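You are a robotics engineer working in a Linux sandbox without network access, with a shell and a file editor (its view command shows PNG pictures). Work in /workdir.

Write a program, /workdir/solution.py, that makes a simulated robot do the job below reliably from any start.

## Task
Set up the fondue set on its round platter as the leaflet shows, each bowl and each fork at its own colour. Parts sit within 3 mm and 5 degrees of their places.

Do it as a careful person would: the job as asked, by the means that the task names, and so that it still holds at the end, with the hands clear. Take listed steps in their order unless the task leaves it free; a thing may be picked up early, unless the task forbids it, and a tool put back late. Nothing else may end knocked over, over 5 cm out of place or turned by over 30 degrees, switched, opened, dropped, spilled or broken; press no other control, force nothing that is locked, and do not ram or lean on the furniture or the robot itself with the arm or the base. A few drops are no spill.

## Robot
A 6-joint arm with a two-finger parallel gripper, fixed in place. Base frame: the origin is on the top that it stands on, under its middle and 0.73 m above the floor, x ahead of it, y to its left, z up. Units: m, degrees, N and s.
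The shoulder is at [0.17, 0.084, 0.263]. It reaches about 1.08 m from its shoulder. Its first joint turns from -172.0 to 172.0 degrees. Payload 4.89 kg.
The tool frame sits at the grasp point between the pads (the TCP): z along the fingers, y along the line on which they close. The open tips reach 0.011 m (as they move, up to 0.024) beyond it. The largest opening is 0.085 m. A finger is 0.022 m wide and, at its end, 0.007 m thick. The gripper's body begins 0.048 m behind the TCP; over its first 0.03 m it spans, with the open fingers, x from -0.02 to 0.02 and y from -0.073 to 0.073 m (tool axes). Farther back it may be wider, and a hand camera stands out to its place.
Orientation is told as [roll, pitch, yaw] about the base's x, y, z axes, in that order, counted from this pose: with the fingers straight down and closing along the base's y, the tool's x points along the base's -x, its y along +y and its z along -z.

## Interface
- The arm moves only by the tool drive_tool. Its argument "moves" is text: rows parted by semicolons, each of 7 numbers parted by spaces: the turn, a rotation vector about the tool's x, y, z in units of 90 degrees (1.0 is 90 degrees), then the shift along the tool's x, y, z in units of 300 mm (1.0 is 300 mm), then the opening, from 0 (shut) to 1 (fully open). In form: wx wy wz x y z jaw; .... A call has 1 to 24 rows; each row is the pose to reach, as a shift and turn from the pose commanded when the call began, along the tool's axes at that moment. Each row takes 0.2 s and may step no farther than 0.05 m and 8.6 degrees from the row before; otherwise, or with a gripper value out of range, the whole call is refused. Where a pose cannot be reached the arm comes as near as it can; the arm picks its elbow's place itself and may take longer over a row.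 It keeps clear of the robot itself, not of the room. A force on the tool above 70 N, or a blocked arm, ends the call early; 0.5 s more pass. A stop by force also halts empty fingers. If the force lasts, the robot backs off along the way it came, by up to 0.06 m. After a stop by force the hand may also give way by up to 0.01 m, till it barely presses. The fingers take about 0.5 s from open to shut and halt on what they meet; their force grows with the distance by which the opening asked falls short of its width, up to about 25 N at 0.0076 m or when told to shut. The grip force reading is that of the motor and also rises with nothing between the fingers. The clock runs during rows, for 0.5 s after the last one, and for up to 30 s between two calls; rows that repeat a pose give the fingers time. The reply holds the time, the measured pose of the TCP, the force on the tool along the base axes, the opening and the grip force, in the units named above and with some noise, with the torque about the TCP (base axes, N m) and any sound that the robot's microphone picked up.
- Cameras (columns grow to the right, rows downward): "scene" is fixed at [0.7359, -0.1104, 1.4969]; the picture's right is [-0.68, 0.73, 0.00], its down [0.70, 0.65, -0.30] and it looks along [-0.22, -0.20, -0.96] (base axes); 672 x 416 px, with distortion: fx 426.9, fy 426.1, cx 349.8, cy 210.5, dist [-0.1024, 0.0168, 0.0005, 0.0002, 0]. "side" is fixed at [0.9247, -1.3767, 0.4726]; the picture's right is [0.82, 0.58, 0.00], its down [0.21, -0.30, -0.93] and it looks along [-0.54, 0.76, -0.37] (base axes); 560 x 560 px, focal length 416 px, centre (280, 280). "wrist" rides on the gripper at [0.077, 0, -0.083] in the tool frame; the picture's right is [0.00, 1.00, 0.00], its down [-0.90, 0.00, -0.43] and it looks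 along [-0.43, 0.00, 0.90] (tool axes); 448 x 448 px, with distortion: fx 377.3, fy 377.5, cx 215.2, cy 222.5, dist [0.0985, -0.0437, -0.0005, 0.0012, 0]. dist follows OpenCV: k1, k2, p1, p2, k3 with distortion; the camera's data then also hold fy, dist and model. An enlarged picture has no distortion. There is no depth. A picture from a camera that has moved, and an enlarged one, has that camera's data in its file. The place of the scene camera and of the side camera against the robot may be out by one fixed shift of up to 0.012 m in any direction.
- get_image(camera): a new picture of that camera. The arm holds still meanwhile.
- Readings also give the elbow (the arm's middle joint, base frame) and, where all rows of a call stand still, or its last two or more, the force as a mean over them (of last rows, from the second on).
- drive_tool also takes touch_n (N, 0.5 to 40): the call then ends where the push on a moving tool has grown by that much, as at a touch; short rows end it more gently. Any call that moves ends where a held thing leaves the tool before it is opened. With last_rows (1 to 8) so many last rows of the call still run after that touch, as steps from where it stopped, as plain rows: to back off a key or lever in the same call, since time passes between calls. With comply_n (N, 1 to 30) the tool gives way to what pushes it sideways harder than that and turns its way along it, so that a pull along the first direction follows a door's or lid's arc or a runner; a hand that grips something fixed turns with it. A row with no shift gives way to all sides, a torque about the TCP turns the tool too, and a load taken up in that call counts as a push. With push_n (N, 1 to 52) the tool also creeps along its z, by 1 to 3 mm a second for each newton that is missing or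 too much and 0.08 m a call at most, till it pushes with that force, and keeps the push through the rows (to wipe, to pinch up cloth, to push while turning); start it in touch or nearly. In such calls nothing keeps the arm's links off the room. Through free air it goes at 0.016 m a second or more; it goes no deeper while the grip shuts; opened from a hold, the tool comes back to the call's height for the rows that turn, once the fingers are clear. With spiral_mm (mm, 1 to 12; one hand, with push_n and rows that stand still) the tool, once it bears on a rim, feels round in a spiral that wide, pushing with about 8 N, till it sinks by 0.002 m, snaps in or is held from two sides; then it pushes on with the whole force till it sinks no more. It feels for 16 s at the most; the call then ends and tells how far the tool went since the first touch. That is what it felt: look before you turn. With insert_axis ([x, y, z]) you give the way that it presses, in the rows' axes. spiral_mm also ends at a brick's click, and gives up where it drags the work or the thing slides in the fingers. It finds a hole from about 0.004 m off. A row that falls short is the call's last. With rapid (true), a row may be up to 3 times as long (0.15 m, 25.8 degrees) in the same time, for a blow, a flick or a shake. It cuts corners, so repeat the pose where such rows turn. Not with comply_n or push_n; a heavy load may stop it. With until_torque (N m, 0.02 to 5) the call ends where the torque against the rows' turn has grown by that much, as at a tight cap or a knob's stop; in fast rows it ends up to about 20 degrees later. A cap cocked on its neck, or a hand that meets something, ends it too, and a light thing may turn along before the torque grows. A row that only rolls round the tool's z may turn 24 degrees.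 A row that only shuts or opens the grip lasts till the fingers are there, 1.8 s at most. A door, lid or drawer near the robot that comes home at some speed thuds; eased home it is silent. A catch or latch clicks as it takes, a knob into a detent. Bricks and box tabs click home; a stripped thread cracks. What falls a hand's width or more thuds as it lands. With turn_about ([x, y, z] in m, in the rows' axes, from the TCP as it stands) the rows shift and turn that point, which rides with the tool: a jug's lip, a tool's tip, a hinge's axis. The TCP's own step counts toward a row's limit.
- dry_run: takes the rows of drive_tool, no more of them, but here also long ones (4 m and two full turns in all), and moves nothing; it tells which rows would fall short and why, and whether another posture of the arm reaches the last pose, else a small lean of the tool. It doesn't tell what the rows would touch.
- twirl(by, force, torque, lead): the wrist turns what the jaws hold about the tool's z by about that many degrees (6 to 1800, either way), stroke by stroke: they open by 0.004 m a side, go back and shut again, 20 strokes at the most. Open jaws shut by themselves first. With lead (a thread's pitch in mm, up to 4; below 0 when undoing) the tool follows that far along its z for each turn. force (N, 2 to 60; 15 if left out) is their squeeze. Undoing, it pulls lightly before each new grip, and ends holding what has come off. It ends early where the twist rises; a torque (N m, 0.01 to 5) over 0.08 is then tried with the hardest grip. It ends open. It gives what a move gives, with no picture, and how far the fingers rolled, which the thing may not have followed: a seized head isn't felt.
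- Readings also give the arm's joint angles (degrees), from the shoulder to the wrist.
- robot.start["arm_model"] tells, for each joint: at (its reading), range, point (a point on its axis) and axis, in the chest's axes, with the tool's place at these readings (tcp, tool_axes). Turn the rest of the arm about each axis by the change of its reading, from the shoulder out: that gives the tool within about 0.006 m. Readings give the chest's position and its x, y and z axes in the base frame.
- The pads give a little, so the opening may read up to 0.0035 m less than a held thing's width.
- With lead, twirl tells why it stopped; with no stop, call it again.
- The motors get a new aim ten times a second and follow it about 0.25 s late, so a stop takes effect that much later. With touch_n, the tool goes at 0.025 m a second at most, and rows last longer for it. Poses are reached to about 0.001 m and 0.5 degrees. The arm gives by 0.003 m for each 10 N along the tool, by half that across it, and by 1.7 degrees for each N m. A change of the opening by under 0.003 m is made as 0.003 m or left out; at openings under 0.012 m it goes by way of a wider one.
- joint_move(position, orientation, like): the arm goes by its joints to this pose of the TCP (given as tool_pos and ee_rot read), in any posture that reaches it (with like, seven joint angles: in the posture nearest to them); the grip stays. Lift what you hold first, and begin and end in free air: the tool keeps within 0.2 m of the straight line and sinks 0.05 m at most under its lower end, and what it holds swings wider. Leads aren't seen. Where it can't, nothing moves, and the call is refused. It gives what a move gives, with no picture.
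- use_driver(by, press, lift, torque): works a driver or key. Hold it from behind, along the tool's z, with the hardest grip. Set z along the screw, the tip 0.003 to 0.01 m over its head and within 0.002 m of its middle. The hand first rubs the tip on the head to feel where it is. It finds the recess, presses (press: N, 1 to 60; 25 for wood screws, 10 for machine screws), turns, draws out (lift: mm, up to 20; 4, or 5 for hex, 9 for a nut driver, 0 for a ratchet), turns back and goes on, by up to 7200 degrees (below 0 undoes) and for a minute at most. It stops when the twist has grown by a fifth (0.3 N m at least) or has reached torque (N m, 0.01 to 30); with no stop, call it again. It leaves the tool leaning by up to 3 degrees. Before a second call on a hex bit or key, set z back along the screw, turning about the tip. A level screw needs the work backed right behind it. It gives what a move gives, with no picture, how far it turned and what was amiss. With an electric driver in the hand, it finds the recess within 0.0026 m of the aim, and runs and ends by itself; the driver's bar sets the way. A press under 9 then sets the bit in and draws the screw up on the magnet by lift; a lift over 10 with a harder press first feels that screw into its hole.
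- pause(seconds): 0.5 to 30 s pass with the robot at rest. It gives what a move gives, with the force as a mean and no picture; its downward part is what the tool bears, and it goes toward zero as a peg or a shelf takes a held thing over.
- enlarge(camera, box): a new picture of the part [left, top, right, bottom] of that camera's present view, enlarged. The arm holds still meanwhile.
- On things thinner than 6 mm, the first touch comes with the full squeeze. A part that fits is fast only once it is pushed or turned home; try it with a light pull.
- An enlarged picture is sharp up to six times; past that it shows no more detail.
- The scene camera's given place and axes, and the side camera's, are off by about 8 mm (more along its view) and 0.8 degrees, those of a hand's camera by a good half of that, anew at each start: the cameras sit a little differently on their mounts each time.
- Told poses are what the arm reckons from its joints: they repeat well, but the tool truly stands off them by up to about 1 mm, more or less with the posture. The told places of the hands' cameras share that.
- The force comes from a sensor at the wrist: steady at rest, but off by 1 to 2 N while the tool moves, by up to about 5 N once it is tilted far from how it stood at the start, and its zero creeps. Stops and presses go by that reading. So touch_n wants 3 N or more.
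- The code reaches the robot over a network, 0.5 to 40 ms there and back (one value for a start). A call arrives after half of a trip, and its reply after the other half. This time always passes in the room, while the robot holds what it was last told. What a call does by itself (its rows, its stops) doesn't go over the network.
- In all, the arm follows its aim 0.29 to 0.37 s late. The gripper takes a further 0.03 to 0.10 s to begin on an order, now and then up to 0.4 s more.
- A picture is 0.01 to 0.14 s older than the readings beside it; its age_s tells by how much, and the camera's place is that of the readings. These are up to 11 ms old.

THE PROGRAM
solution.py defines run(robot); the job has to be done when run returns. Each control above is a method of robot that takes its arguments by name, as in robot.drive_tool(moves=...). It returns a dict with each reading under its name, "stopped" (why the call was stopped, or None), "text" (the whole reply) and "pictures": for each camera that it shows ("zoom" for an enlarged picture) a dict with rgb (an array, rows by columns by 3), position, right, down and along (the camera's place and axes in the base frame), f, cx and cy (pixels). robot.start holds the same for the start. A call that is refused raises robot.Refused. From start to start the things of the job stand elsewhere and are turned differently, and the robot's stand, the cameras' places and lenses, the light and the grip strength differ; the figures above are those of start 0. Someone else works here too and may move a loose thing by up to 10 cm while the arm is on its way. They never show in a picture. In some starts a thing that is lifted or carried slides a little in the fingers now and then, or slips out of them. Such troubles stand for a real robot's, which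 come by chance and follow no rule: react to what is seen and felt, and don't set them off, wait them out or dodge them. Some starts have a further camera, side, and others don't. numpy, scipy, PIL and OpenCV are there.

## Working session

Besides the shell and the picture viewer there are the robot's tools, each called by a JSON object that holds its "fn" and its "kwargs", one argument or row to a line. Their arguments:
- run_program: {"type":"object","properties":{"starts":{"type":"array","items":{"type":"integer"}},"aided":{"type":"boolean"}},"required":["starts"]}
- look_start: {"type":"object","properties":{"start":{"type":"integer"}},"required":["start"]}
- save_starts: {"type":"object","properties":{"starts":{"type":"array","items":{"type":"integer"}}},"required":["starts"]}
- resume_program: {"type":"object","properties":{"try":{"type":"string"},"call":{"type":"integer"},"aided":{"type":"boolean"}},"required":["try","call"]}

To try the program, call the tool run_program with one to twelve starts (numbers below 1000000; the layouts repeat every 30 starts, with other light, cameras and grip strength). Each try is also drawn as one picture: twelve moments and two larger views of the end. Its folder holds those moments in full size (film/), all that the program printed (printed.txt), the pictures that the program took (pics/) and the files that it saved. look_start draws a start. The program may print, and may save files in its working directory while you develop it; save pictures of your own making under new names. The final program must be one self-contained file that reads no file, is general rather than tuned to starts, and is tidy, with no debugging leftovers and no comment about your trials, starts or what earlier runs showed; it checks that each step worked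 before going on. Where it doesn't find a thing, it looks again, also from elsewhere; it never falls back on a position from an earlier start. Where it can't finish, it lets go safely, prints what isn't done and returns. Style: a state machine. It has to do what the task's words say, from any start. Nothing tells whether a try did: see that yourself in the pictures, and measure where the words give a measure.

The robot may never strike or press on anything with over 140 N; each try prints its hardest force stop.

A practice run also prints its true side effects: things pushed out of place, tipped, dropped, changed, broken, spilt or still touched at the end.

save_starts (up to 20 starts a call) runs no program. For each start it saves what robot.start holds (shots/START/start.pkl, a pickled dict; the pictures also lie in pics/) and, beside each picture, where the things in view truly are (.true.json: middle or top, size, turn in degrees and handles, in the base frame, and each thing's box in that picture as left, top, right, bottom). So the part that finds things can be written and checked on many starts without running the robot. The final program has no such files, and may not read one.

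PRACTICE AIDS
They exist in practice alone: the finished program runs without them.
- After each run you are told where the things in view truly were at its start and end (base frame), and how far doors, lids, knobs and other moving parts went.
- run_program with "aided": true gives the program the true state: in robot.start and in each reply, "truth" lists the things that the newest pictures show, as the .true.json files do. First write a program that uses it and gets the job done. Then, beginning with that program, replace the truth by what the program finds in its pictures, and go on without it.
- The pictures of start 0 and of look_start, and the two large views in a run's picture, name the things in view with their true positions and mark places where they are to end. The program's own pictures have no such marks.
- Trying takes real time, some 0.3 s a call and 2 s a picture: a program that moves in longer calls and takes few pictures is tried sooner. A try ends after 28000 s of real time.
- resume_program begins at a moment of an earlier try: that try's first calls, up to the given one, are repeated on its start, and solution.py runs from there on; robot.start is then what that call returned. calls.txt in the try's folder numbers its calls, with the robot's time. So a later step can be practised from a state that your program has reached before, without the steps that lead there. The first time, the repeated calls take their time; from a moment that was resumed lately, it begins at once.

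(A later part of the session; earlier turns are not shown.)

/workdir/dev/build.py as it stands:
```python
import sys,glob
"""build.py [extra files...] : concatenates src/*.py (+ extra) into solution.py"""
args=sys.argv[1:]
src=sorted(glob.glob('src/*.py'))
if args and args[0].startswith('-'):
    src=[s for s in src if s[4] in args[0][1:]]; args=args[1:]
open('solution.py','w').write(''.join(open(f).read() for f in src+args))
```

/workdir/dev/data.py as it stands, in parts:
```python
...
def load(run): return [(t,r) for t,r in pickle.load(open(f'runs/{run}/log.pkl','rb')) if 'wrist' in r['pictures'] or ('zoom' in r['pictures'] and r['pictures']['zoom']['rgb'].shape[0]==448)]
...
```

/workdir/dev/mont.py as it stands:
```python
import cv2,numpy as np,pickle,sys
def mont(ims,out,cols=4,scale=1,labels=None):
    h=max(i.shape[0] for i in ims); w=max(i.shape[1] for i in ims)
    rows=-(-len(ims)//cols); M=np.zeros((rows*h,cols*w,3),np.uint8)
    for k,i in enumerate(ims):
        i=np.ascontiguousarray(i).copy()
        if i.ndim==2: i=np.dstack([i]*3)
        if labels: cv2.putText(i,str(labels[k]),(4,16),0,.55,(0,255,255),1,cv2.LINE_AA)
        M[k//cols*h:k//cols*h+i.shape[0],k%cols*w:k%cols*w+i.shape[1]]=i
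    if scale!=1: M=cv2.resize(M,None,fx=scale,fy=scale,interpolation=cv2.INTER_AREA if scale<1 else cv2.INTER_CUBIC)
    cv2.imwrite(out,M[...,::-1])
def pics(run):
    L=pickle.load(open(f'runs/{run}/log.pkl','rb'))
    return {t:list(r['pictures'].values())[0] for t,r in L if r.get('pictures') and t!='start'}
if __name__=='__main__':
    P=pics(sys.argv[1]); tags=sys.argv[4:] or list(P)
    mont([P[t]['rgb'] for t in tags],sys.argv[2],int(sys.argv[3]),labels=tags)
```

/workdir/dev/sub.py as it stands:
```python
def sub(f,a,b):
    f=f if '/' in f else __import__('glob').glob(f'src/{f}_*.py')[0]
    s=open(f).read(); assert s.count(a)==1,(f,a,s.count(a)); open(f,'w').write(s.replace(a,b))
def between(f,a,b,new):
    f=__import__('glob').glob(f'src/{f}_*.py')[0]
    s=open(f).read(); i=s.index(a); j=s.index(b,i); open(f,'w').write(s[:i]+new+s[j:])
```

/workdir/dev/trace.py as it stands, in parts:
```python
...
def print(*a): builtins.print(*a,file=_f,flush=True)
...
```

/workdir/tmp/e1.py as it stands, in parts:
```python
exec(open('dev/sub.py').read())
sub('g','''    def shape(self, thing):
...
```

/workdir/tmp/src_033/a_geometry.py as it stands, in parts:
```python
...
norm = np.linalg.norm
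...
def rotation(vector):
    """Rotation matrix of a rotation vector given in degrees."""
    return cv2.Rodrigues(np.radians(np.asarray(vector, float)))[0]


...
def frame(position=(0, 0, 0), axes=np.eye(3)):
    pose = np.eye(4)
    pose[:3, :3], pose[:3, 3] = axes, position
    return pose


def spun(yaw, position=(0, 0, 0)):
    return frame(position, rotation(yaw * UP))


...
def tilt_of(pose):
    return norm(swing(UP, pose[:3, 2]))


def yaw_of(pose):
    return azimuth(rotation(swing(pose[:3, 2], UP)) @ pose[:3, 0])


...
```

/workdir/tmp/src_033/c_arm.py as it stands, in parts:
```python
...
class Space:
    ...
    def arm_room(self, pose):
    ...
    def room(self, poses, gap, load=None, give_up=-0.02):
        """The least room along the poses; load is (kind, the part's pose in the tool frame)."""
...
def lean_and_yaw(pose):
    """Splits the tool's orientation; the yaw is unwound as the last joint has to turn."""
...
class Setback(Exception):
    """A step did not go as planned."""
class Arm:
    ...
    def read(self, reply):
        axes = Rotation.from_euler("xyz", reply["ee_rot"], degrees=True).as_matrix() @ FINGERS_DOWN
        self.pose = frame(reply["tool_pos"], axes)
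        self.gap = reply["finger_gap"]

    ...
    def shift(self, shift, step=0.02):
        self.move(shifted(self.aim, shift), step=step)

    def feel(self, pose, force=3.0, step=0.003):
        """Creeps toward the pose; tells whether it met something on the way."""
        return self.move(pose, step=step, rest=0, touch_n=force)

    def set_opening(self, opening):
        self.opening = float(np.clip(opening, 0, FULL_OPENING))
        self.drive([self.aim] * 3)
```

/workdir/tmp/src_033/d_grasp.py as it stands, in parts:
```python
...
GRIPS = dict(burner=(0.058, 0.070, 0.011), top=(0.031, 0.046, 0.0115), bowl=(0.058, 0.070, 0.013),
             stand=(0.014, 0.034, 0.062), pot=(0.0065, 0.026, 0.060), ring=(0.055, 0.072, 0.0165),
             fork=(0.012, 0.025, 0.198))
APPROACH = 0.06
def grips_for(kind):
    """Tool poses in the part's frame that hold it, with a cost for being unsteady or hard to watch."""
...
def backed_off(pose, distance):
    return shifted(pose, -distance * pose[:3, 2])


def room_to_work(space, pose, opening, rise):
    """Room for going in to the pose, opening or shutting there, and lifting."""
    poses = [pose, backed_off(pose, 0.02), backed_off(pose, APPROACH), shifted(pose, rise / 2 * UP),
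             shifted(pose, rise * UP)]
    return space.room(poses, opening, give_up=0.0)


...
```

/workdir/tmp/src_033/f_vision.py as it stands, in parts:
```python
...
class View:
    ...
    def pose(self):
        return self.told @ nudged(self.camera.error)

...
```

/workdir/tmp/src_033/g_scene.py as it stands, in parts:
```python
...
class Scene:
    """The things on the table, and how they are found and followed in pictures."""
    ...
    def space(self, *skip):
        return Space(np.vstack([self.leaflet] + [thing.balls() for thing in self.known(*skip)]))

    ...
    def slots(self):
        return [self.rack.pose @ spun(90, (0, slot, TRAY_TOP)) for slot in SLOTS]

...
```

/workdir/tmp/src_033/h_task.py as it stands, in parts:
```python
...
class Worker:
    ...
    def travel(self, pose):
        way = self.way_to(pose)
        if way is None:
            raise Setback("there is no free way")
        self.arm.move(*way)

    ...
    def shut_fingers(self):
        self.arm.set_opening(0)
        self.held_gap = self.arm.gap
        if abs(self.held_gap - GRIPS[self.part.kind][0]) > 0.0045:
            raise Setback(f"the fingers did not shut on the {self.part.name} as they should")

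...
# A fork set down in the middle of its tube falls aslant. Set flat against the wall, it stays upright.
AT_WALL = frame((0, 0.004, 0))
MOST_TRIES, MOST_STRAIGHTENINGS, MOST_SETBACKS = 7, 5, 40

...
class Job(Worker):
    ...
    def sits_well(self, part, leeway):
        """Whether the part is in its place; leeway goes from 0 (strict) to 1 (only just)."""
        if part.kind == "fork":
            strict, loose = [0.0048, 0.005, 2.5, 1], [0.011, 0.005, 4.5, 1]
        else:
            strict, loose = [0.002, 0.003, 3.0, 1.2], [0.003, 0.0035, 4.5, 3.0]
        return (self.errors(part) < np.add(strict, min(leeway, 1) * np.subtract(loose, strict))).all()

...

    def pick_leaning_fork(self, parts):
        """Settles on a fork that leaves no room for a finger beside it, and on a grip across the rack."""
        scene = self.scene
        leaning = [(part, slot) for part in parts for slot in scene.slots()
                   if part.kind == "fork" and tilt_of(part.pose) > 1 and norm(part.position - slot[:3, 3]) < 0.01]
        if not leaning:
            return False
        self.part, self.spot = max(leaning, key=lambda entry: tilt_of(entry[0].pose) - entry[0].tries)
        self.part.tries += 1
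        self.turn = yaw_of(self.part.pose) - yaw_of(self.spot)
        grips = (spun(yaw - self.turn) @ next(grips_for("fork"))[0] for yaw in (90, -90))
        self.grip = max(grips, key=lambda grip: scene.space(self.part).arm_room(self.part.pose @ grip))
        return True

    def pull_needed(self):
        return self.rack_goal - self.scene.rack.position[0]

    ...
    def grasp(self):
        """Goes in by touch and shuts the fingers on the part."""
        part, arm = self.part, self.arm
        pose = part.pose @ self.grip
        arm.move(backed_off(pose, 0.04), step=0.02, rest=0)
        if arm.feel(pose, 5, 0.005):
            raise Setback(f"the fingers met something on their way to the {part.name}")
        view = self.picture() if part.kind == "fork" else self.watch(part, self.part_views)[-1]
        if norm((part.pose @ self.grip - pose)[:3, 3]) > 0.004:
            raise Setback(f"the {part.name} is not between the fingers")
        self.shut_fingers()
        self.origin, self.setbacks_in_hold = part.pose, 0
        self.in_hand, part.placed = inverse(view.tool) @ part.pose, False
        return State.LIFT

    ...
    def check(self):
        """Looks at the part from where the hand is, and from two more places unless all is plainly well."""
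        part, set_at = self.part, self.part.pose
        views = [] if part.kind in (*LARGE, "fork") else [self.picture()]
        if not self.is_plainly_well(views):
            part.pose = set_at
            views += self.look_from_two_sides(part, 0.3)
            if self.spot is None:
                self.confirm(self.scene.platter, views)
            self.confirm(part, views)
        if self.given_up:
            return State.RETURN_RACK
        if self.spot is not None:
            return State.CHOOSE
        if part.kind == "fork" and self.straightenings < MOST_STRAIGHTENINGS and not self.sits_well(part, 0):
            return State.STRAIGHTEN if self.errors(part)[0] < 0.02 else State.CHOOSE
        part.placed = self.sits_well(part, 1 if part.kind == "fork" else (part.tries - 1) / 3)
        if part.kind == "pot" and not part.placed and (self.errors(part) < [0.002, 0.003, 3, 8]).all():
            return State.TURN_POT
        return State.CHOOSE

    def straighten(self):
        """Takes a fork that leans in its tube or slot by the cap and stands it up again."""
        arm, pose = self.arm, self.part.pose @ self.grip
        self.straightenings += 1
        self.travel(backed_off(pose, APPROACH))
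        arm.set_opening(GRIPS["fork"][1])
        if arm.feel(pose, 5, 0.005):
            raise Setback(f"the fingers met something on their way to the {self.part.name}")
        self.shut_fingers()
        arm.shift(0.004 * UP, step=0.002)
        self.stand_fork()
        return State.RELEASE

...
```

```bash
cd /workdir && python3 dev/build.py; sort -k2,2 -s runs/035_start127/trace.txt | tr -s ' ' | sed 's/\[ /[/g'
```

```text
gre h2.8 p0 cap [-0.1 -16.6] t5 y88 F [0.1 -0.1 0. ] T [0.001 -0.02 0. ]
gre h2.8 p0 cap [0.1 -16.7] t5 y88 F [0. -0.2 0.5] T [0.021 -0.019 0. ]
gre h2.8 p0 cap [1.7 -16. ] t5 y86 F [-0. 0.1 0.3] T [-0.029 -0.021 0. ]
gre h2.8 p0 cap [-0.3 -16.8] t5 y87 F [-0.1 -0. 0.2] T [-0.057 -0.063 0. ]
blu h2.8 p0 cap [-0.2 3.5] t0 y87 F [0.1 0. -0.1] T [-0.03 -0.011 -0.01 ]
blu h2.8 p0 cap [0.2 -16.6] t5 y87 F [0.1 -0.1 -0.4] T [-0.019 -0.021 0.01 ]
blu h2.8 p0 cap [-3.6 0.4] t1 y78 F [0.3 0.4 0.1] T [-0.054 -0.143 -0.01 ]
blu h2.8 p0 cap [-2.7 -15.3] t4 y78 F [0.1 0. -0. ] T [-0.019 -0.021 0. ]
whi h2.8 p0 cap [-0.1 9.8] t2 y89 F [-0.1 -0.2 0. ] T [-0.008 -0.04 0. ]
whi h2.8 p0 cap [-0.1 2.9] t0 y89 F [0.2 0.1 0.1] T [-0.029 -0.021 -0. ]
whi h2.8 p0 cap [-0.1 3. ] t0 y89 F [0.4 -0.2 0.2] T [-0.037 -0.062 -0.01 ]
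whi h2.8 p0 cap [-1.3 1.7] t0 y90 F [-0.2 -0. 0. ] T [-0.007 -0.06 0. ]
pur h2.8 p0 cap [-0.1 4.1] t-1 y0 F [0.1 -0.1 -0.1] T [0. 0. -0.01]
pur h2.8 p0 cap [-0.5 3.2] t-1 y0 F [-0.1 -0. 0.1] T [-0.03 -0.011 -0. ]
pur h2.8 p0 cap [-0.2 -16.7] t-1 y0 F [0.2 0.1 0. ] T [-0.04 -0.002 -0. ]
pur h2.8 p0 cap [-0.1 1.4] t-1 y0 F [0. -0.2 -0. ] T [-0.012 0.04 0.01 ]
red h2.8 p0 cap [-0.3 4.3] t1 y88 F [-0.2 -0.2 0.1] T [0.009 0.03 0.01 ]
red h2.8 p0 cap [0. -16.7] t5 y88 F [-0.2 -0.2 0.1] T [0.007 0.07 -0.01 ]
red h2.8 p0 cap [-0.3 3.1] t0 y88 F [0.1 0. 0.1] T [-0.012 0.04 0. ]
red h2.8 p0 cap [-0.2 0.4] t0 y88 F [-0.3 -0.2 0.1] T [0. -0. 0.01]
yel h2.8 p0 cap [-0. 5.] t1 y88 F [0. -0. 0.1] T [-0.023 0.079 0. ]
yel h2.8 p0 cap [-0.5 -16.8] t5 y88 F [-0.6 -0.1 0.4] T [-0.023 0.059 -0.01 ]
yel h2.8 p0 cap [-0.1 3. ] t0 y85 F [-0.2 0.1 0.2] T [-0.02 0.009 -0. ]
yel h2.8 p0 cap [-0.6 3.5] t1 y85 F [0.3 -0.2 0.2] T [0.009 0.03 0.01 ]
gre h3.4 p0 cap [-0.7 3.4] t1 y88 F [0.3 0.2 0.1] T [-0.059 -0.033 0. ]
gre h3.4 p0 cap [-0.1 4.7] t1 y86 F [0.1 0. 0.4] T [0.001 -0.03 0.01 ]
gre h3.4 p0 cap [-0.4 3.4] t0 y86 F [0.2 -0.2 -0.2] T [-0.001 0.02 -0. ]
gre h3.4 p0 cap [0. 4.7] t1 y82 F [0.1 -0.2 -0.1] T [-0.009 -0.03 0. ]
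blu h3.4 p0 cap [-0.7 3.9] t1 y88 F [-0.2 -0.2 0. ] T [0.02 -0.009 -0. ]
blu h3.4 p0 cap [0.8 5.6] t1 y79 F [0.2 0.2 0.2] T [-0.037 -0.072 -0.01 ]
blu h3.4 p0 cap [-1.9 12.1] t3 y77 F [0.1 0. -0. ] T [0.02 0.001 -0. ]
blu h3.4 p0 cap [0. 4.7] t1 y73 F [0.1 -0.2 0.2] T [0.008 0.04 -0.01 ]
whi h3.4 p0 cap [0. 3.7] t1 y89 F [0. -0.1 0.2] T [-0.008 -0.04 0. ]
whi h3.4 p0 cap [-0.1 4. ] t1 y89 F [0.2 -0.1 0.3] T [-0.018 -0.051 0. ]
whi h3.4 p0 cap [-0.3 12.8] t3 y90 F [0. -0.1 0. ] T [0.01 -0.01 -0. ]
whi h3.4 p0 cap [-0.5 3.9] t1 y90 F [0.4 -0.1 0.2] T [-0.022 0.049 -0. ]
pur h3.4 p0 cap [-0.2 9.7] t-1 y0 F [0.2 -0.3 0.3] T [0.008 0.05 -0.01 ]
pur h3.4 p0 cap [0.2 3.7] t-1 y0 F [-0.2 -0.1 0.1] T [-0.051 0.028 0.01 ]
pur h3.4 p0 cap [-0.3 -16.8] t-1 y0 F [0.2 -0.1 0.1] T [-0.02 -0.001 -0. ]
pur h3.4 p0 cap [-0.5 3.7] t-1 y0 F [0.2 -0.1 0.4] T [-0.03 -0.011 -0. ]
red h3.4 p0 cap [-0. 3.1] t0 y88 F [-0.3 -0.1 0.3] T [-0.024 0.079 0. ]
red h3.4 p0 cap [-0.1 3.5] t1 y88 F [-0.1 -0.2 0.1] T [0.03 0.011 -0. ]
red h3.4 p0 cap [-0.1 3.1] t0 y88 F [-0.1 -0.1 0.1] T [-0.021 0.019 0. ]
red h3.4 p0 cap [-0.2 -16.8] t5 y87 F [-0.2 -0.2 0.4] T [-0.013 0.059 0. ]
yel h3.4 p0 cap [-0.1 3.9] t1 y88 F [-0.1 -0.1 -0. ] T [-0.01 -0. -0. ]
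yel h3.4 p0 cap [-0. 4.2] t1 y86 F [-0.1 -0. 0.2] T [-0.029 -0.021 -0. ]
yel h3.4 p0 cap [0. 3.3] t1 y85 F [-0.4 -0.1 0.2] T [0.01 0. 0. ]
yel h3.4 p0 cap [0.1 -16.7] t5 y85 F [-0.2 0.1 0.4] T [-0.033 0.059 -0.01 ]
gre h4.0 p0 cap [-0.2 4.6] t1 y88 F [0.2 -0.4 0. ] T [0.01 0. -0. ]
gre h4.0 p0 cap [-0. 5.4] t1 y86 F [-0.1 -0.1 -0.1] T [-0.008 -0.05 0. ]
gre h4.0 p0 cap [-1.3 4.4] t1 y86 F [0.1 0. 0.2] T [-0.028 -0.041 0. ]
gre h4.0 p0 cap [0.8 14.4] t4 y81 F [0.1 0. 0. ] T [-0.016 -0.091 -0.01 ]
blu h4.0 p0 cap [-0. 4.3] t1 y88 F [-0.1 0.3 -0. ] T [-0.059 -0.013 0. ]
blu h4.0 p0 cap [-0.2 4.2] t1 y79 F [-0.2 -0. 0.4] T [-0.009 -0.03 0. ]
blu h4.0 p0 cap [0.1 4.4] t1 y77 F [0.3 0. 0.2] T [-0.01 0.01 0.01]
blu h4.0 p0 cap [2. 5.9] t1 y72 F [-0.1 -0.3 0.1] T [0.002 -0.05 0. ]
whi h4.0 p0 cap [-0.5 4.5] t1 y89 F [-0. 0. 0.1] T [-0.028 -0.041 0.01 ]
whi h4.0 p0 cap [-0.2 3.9] t1 y89 F [0.2 0.1 -0.1] T [-0.031 0.029 0. ]
whi h4.0 p0 cap [-0.4 5. ] t1 y90 F [0. -0.1 0.1] T [-0.009 -0.02 0. ]
whi h4.0 p0 cap [0.1 4.3] t1 y90 F [-0.1 -0. 0.3] T [-0.027 -0.061 -0.01 ]
pur h4.0 p0 cap [-0.1 4.1] t-1 y0 F [-0. -0. 0.3] T [-0.028 -0.051 -0. ]
pur h4.0 p0 cap [-0.2 4.5] t-1 y0 F [-0.2 -0.3 -0.1] T [0.013 -0.059 0.01 ]
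pur h4.0 p0 cap [0.3 4.3] t-1 y0 F [0.1 -0.3 0.2] T [-0.001 0.03 -0. ]
pur h4.0 p0 cap [-0.5 3.7] t-1 y0 F [0.2 0. 0.2] T [0. -0. -0.02]
red h4.0 p0 cap [-0.1 3.7] t1 y89 F [0.1 -0.2 0.1] T [0.001 -0.02 0.01 ]
red h4.0 p0 cap [1.5 8.6] t2 y88 F [-0.4 -0. 0. ] T [0.011 -0.02 0.01 ]
red h4.0 p0 cap [-0.1 4.5] t1 y88 F [-0.4 -0. -0.2] T [-0.021 0.019 0. ]
red h4.0 p0 cap [-0.1 4.3] t1 y87 F [-0.2 0.2 0.3] T [-0.031 0.029 0. ]
yel h4.0 p0 cap [-0.2 4. ] t1 y88 F [-0. 0.2 0.1] T [-0.051 0.028 -0. ]
yel h4.0 p0 cap [-0.4 4.1] t1 y86 F [0. -0.2 0.3] T [-0. 0.01 0. ]
yel h4.0 p0 cap [-0.2 4.6] t1 y85 F [-0.6 -0.2 0.3] T [-0.053 0.068 -0.02 ]
yel h4.0 p0 cap [0. 3.5] t1 y85 F [-0.2 -0.1 0.2] T [-0.014 0.079 0. ]
```

```bash
cd /workdir
cat > tmp/fall.py <<'E'
exec(open('dev/data.py').read())
import os
n=bad=0
for run in sorted(glob.glob('runs/031_*')+glob.glob('runs/025_*')):
    name=os.path.basename(run); states=pickle.load(open(run+'/states.pkl','rb')); seen=set()
    for s in states:
        if s[1]!='CHECK': continue
        d=pickle.loads(s[2])
        if not d['part'].endswith('fork') or d['part'] in seen or d['job']['spot'] is not None or d['job']['grip'] is None: continue
        seen.add(d['part'])
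        S=Scene(); S.leaflet=d['leaflet']
        for t,q in zip(S.things,d['things']): t.__dict__.update(q)
        f=[t for t in S.things if t.name==d['part']][0]; up=f.pose.copy(); g=d['job']['grip']
        for sgn in (1,-1):
            f.pose=up@frame((0,-sgn*.0029,0),rotation([-sgn*4.65,0,0]))
            p=f.pose@g; a=S.space().room([backed_off(p,APPROACH)],.025); b=room_to_work(S.space(f),p,.025,.004); n+=1
            if min(a,b)<0.0005:
                bad+=1; sp=S.space(f)
                best=max((min(room_to_work(sp,f.pose@q,.025,.004),room_to_work(sp,up@q,.025,.004)),c) for q,c in grips_for('fork'))
                print(name,f.name,sgn,'room %.1f %.1f'%(a*1e3,b*1e3),'arm %.1f'%(sp.arm_room(backed_off(p,APPROACH))*1e3),lean_and_yaw(p)[0].round(),'best other %.1f'%(best[0]*1e3))
print(bad,n)
E
python3 tmp/fall.py
```

```text
031_start121 purple fork -1 room -1000.0 -1000.0 arm -1000.0 [  0. -19.   0.] best other 53.5
031_start122 purple fork -1 room -1000.0 -1000.0 arm -1000.0 [ -1. -19.   0.] best other 53.2
031_start125 purple fork -1 room -1000.0 -1000.0 arm -1000.0 [ -1. -19.   0.] best other 54.1
031_start126 purple fork -1 room -1000.0 -1000.0 arm -1000.0 [  0. -19.   0.] best other 54.6
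031_start132 purple fork -1 room -1000.0 -1000.0 arm -1000.0 [ -1. -20.   0.] best other 53.5
5 282
```

```bash
cd /workdir && cat > tmp/e2.py <<'E'
exec(open('dev/sub.py').read())
open('src/d_grasp.py','a').write('''

def choose_regrip(space, poses, turn, present):
    """The grip on a fork, turned about the fork by so much, that leaves the most room in all of its poses."""
    def score(entry):
        grip, cost = entry
        room = min(room_to_work(space, pose @ grip, GRIPS["fork"][1], 0.004) for pose in poses)
        return min(room, 0.012) / 0.003 - cost - abs(lean_and_yaw(poses[0] @ grip)[1] - lean_and_yaw(present)[1]) / 480

    return max(((spun(turn) @ grip, cost) for grip, cost in grips_for("fork")), key=score)[0]
''')
between('h','    def pick_leaning_fork','    def pull_needed','''    def pick_leaning_fork(self, parts):
        """Settles on a fork that leans in the rack and so leaves no room for a finger beside it."""
        leaning = [(part, slot) for part in parts for slot in self.scene.slots()
                   if part.kind == "fork" and tilt_of(part.pose) > 1 and norm(part.position - slot[:3, 3]) < 0.01]
        if leaning:
            self.part, self.spot = max(leaning, key=lambda entry: tilt_of(entry[0].pose) - entry[0].tries)
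            self.turn = yaw_of(self.part.pose) - yaw_of(self.spot)
            self.part.tries += 1
        return bool(leaning)

''')
between('h','    def straighten','        self.shut_fingers()\n        arm.shift(0.004','''    def straighten(self):
        """Takes a leaning fork by the cap, in the rack across the row, and stands it up again."""
        arm, part = self.arm, self.part
        self.straightenings += 1
        across = 0 if self.spot is None else 90 - self.turn
        self.grip = choose_regrip(self.scene.space(part), [part.pose, self.set_pose], across, arm.aim)
        self.travel(backed_off(part.pose @ self.grip, APPROACH))
        arm.set_opening(GRIPS["fork"][1])
        if arm.feel(part.pose @ self.grip, 5, 0.005):
            raise Setback(f"the fingers met something on their way to the {part.name}")
''')
sub('h','AT_WALL = frame((0, 0.004, 0))','AT_WALL = frame((0, 0.0036, 0))')
sub('h','= 7, 5, 40','= 7, 12, 40')
sub('h','strict, loose = [0.0048, 0.005, 2.5, 1]','strict, loose = [0.0042, 0.005, 2.5, 1]')
sub('h','''        if part.kind == "fork" and self.straightenings < MOST_STRAIGHTENINGS and not self.sits_well(part, 0):
            return''','''        if part.kind == "fork" and self.straightenings < MOST_STRAIGHTENINGS and not self.sits_well(
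                part, self.straightenings / 100):
            return''')
E
cat dev/sub.py; python3 tmp/e2.py && grep -n "def pick_leaning_fork" -A13 src/h_task.py && grep -n "def check(self)" -A42 src/h_task.py; python3 dev/build.py dev/trace.py; awk 'length>120' src/*.py
```

```text
def sub(f,a,b):
    f=f if '/' in f else __import__('glob').glob(f'src/{f}_*.py')[0]
    s=open(f).read(); assert s.count(a)==1,(f,a,s.count(a)); open(f,'w').write(s.replace(a,b))
def between(f,a,b,new):
    f=__import__('glob').glob(f'src/{f}_*.py')[0]
    s=open(f).read(); i=s.index(a); j=s.index(b,i); open(f,'w').write(s[:i]+new+s[j:])
356:    def pick_leaning_fork(self, parts):
357-        """Settles on a fork that leans in the rack and so leaves no room for a finger beside it."""
358-        leaning = [(part, slot) for part in parts for slot in self.scene.slots()
359-                   if part.kind == "fork" and tilt_of(part.pose) > 1 and norm(part.position - slot[:3, 3]) < 0.01]
360-        if leaning:
361-            self.part, self.spot = max(leaning, key=lambda entry: tilt_of(entry[0].pose) - entry[0].tries)
362-            self.turn = yaw_of(self.part.pose) - yaw_of(self.spot)
363-            self.part.tries += 1
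364-        return bool(leaning)
365-
366-    def pull_needed(self):
367-        return self.rack_goal - self.scene.rack.position[0]
368-
369-    def neighbours(self, parts):
579:    def check(self):
580-        """Looks at the part from where the hand is, and from two more places unless all is plainly well."""
581-        part, set_at = self.part, self.part.pose
582-        views = [] if part.kind in (*LARGE, "fork") else [self.picture()]
583-        if not self.is_plainly_well(views):
584-            part.pose = set_at
585-            views += self.look_from_two_sides(part, 0.3)
586-            if self.spot is None:
587-                self.confirm(self.scene.platter, views)
588-            self.confirm(part, views)
589-        if self.given_up:
590-            return State.RETURN_RACK
591-        if self.spot is not None:
592-            return State.CHOOSE
593-        if part.kind == "fork" and self.straightenings < MOST_STRAIGHTENINGS and not self.sits_well(
594-                part, self.straightenings / 100):
595-            return State.STRAIGHTEN if self.errors(part)[0] < 0.02 else State.CHOOSE
596-        part.placed = self.sits_well(part, 1 if part.kind == "fork" else (part.tries - 1) / 3)
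597-        if part.kind == "pot" and not part.placed and (self.errors(part) < [0.002, 0.003, 3, 8]).all():
598-            return State.TURN_POT
599-        return State.CHOOSE
600-
601-    def straighten(self):
602-        """Takes a leaning fork by the cap, in the rack across the row, and stands it up again."""
603-        arm, part = self.arm, self.part
604-        self.straightenings += 1
605-        across = 0 if self.spot is None else 90 - self.turn
606-        self.grip = choose_regrip(self.scene.space(part), [part.pose, self.set_pose], across, arm.aim)
607-        self.travel(backed_off(part.pose @ self.grip, APPROACH))
608-        arm.set_opening(GRIPS["fork"][1])
609-        if arm.feel(part.pose @ self.grip, 5, 0.005):
610-            raise Setback(f"the fingers met something on their way to the {part.name}")
611-        self.shut_fingers()
612-        arm.shift(0.004 * UP, step=0.002)
613-        self.stand_fork()
614-        return State.RELEASE
615-
616-    def turn_pot(self):
617-        """Shuts the fingers about the place where the handle should be, which turns the pot on its stand."""
618-        arm, opening = self.arm, 0.066
619-        self.part.tries += 1
620-        grip = hand_pose(apply(POT_HANDLE, 0.06 * UP) + 0.012 * UP, 180)
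621-        self.travel(backed_off(self.goal @ grip, APPROACH))
```

```bash
cd /workdir && cat > tmp/e3.py <<'E'
exec(open('dev/sub.py').read())
sub('h','''        if part.kind == "fork" and self.straightenings < MOST_STRAIGHTENINGS and not self.sits_well(
                part, self.straightenings / 100):
            return''','''        may_straighten = part.kind == "fork" and self.straightenings < MOST_STRAIGHTENINGS
        if may_straighten and not self.sits_well(part, self.straightenings / 100):
            return''')
E
python3 tmp/e3.py; python3 dev/build.py dev/trace.py; cp -r src tmp/src_036
```

```text
(no output)
```

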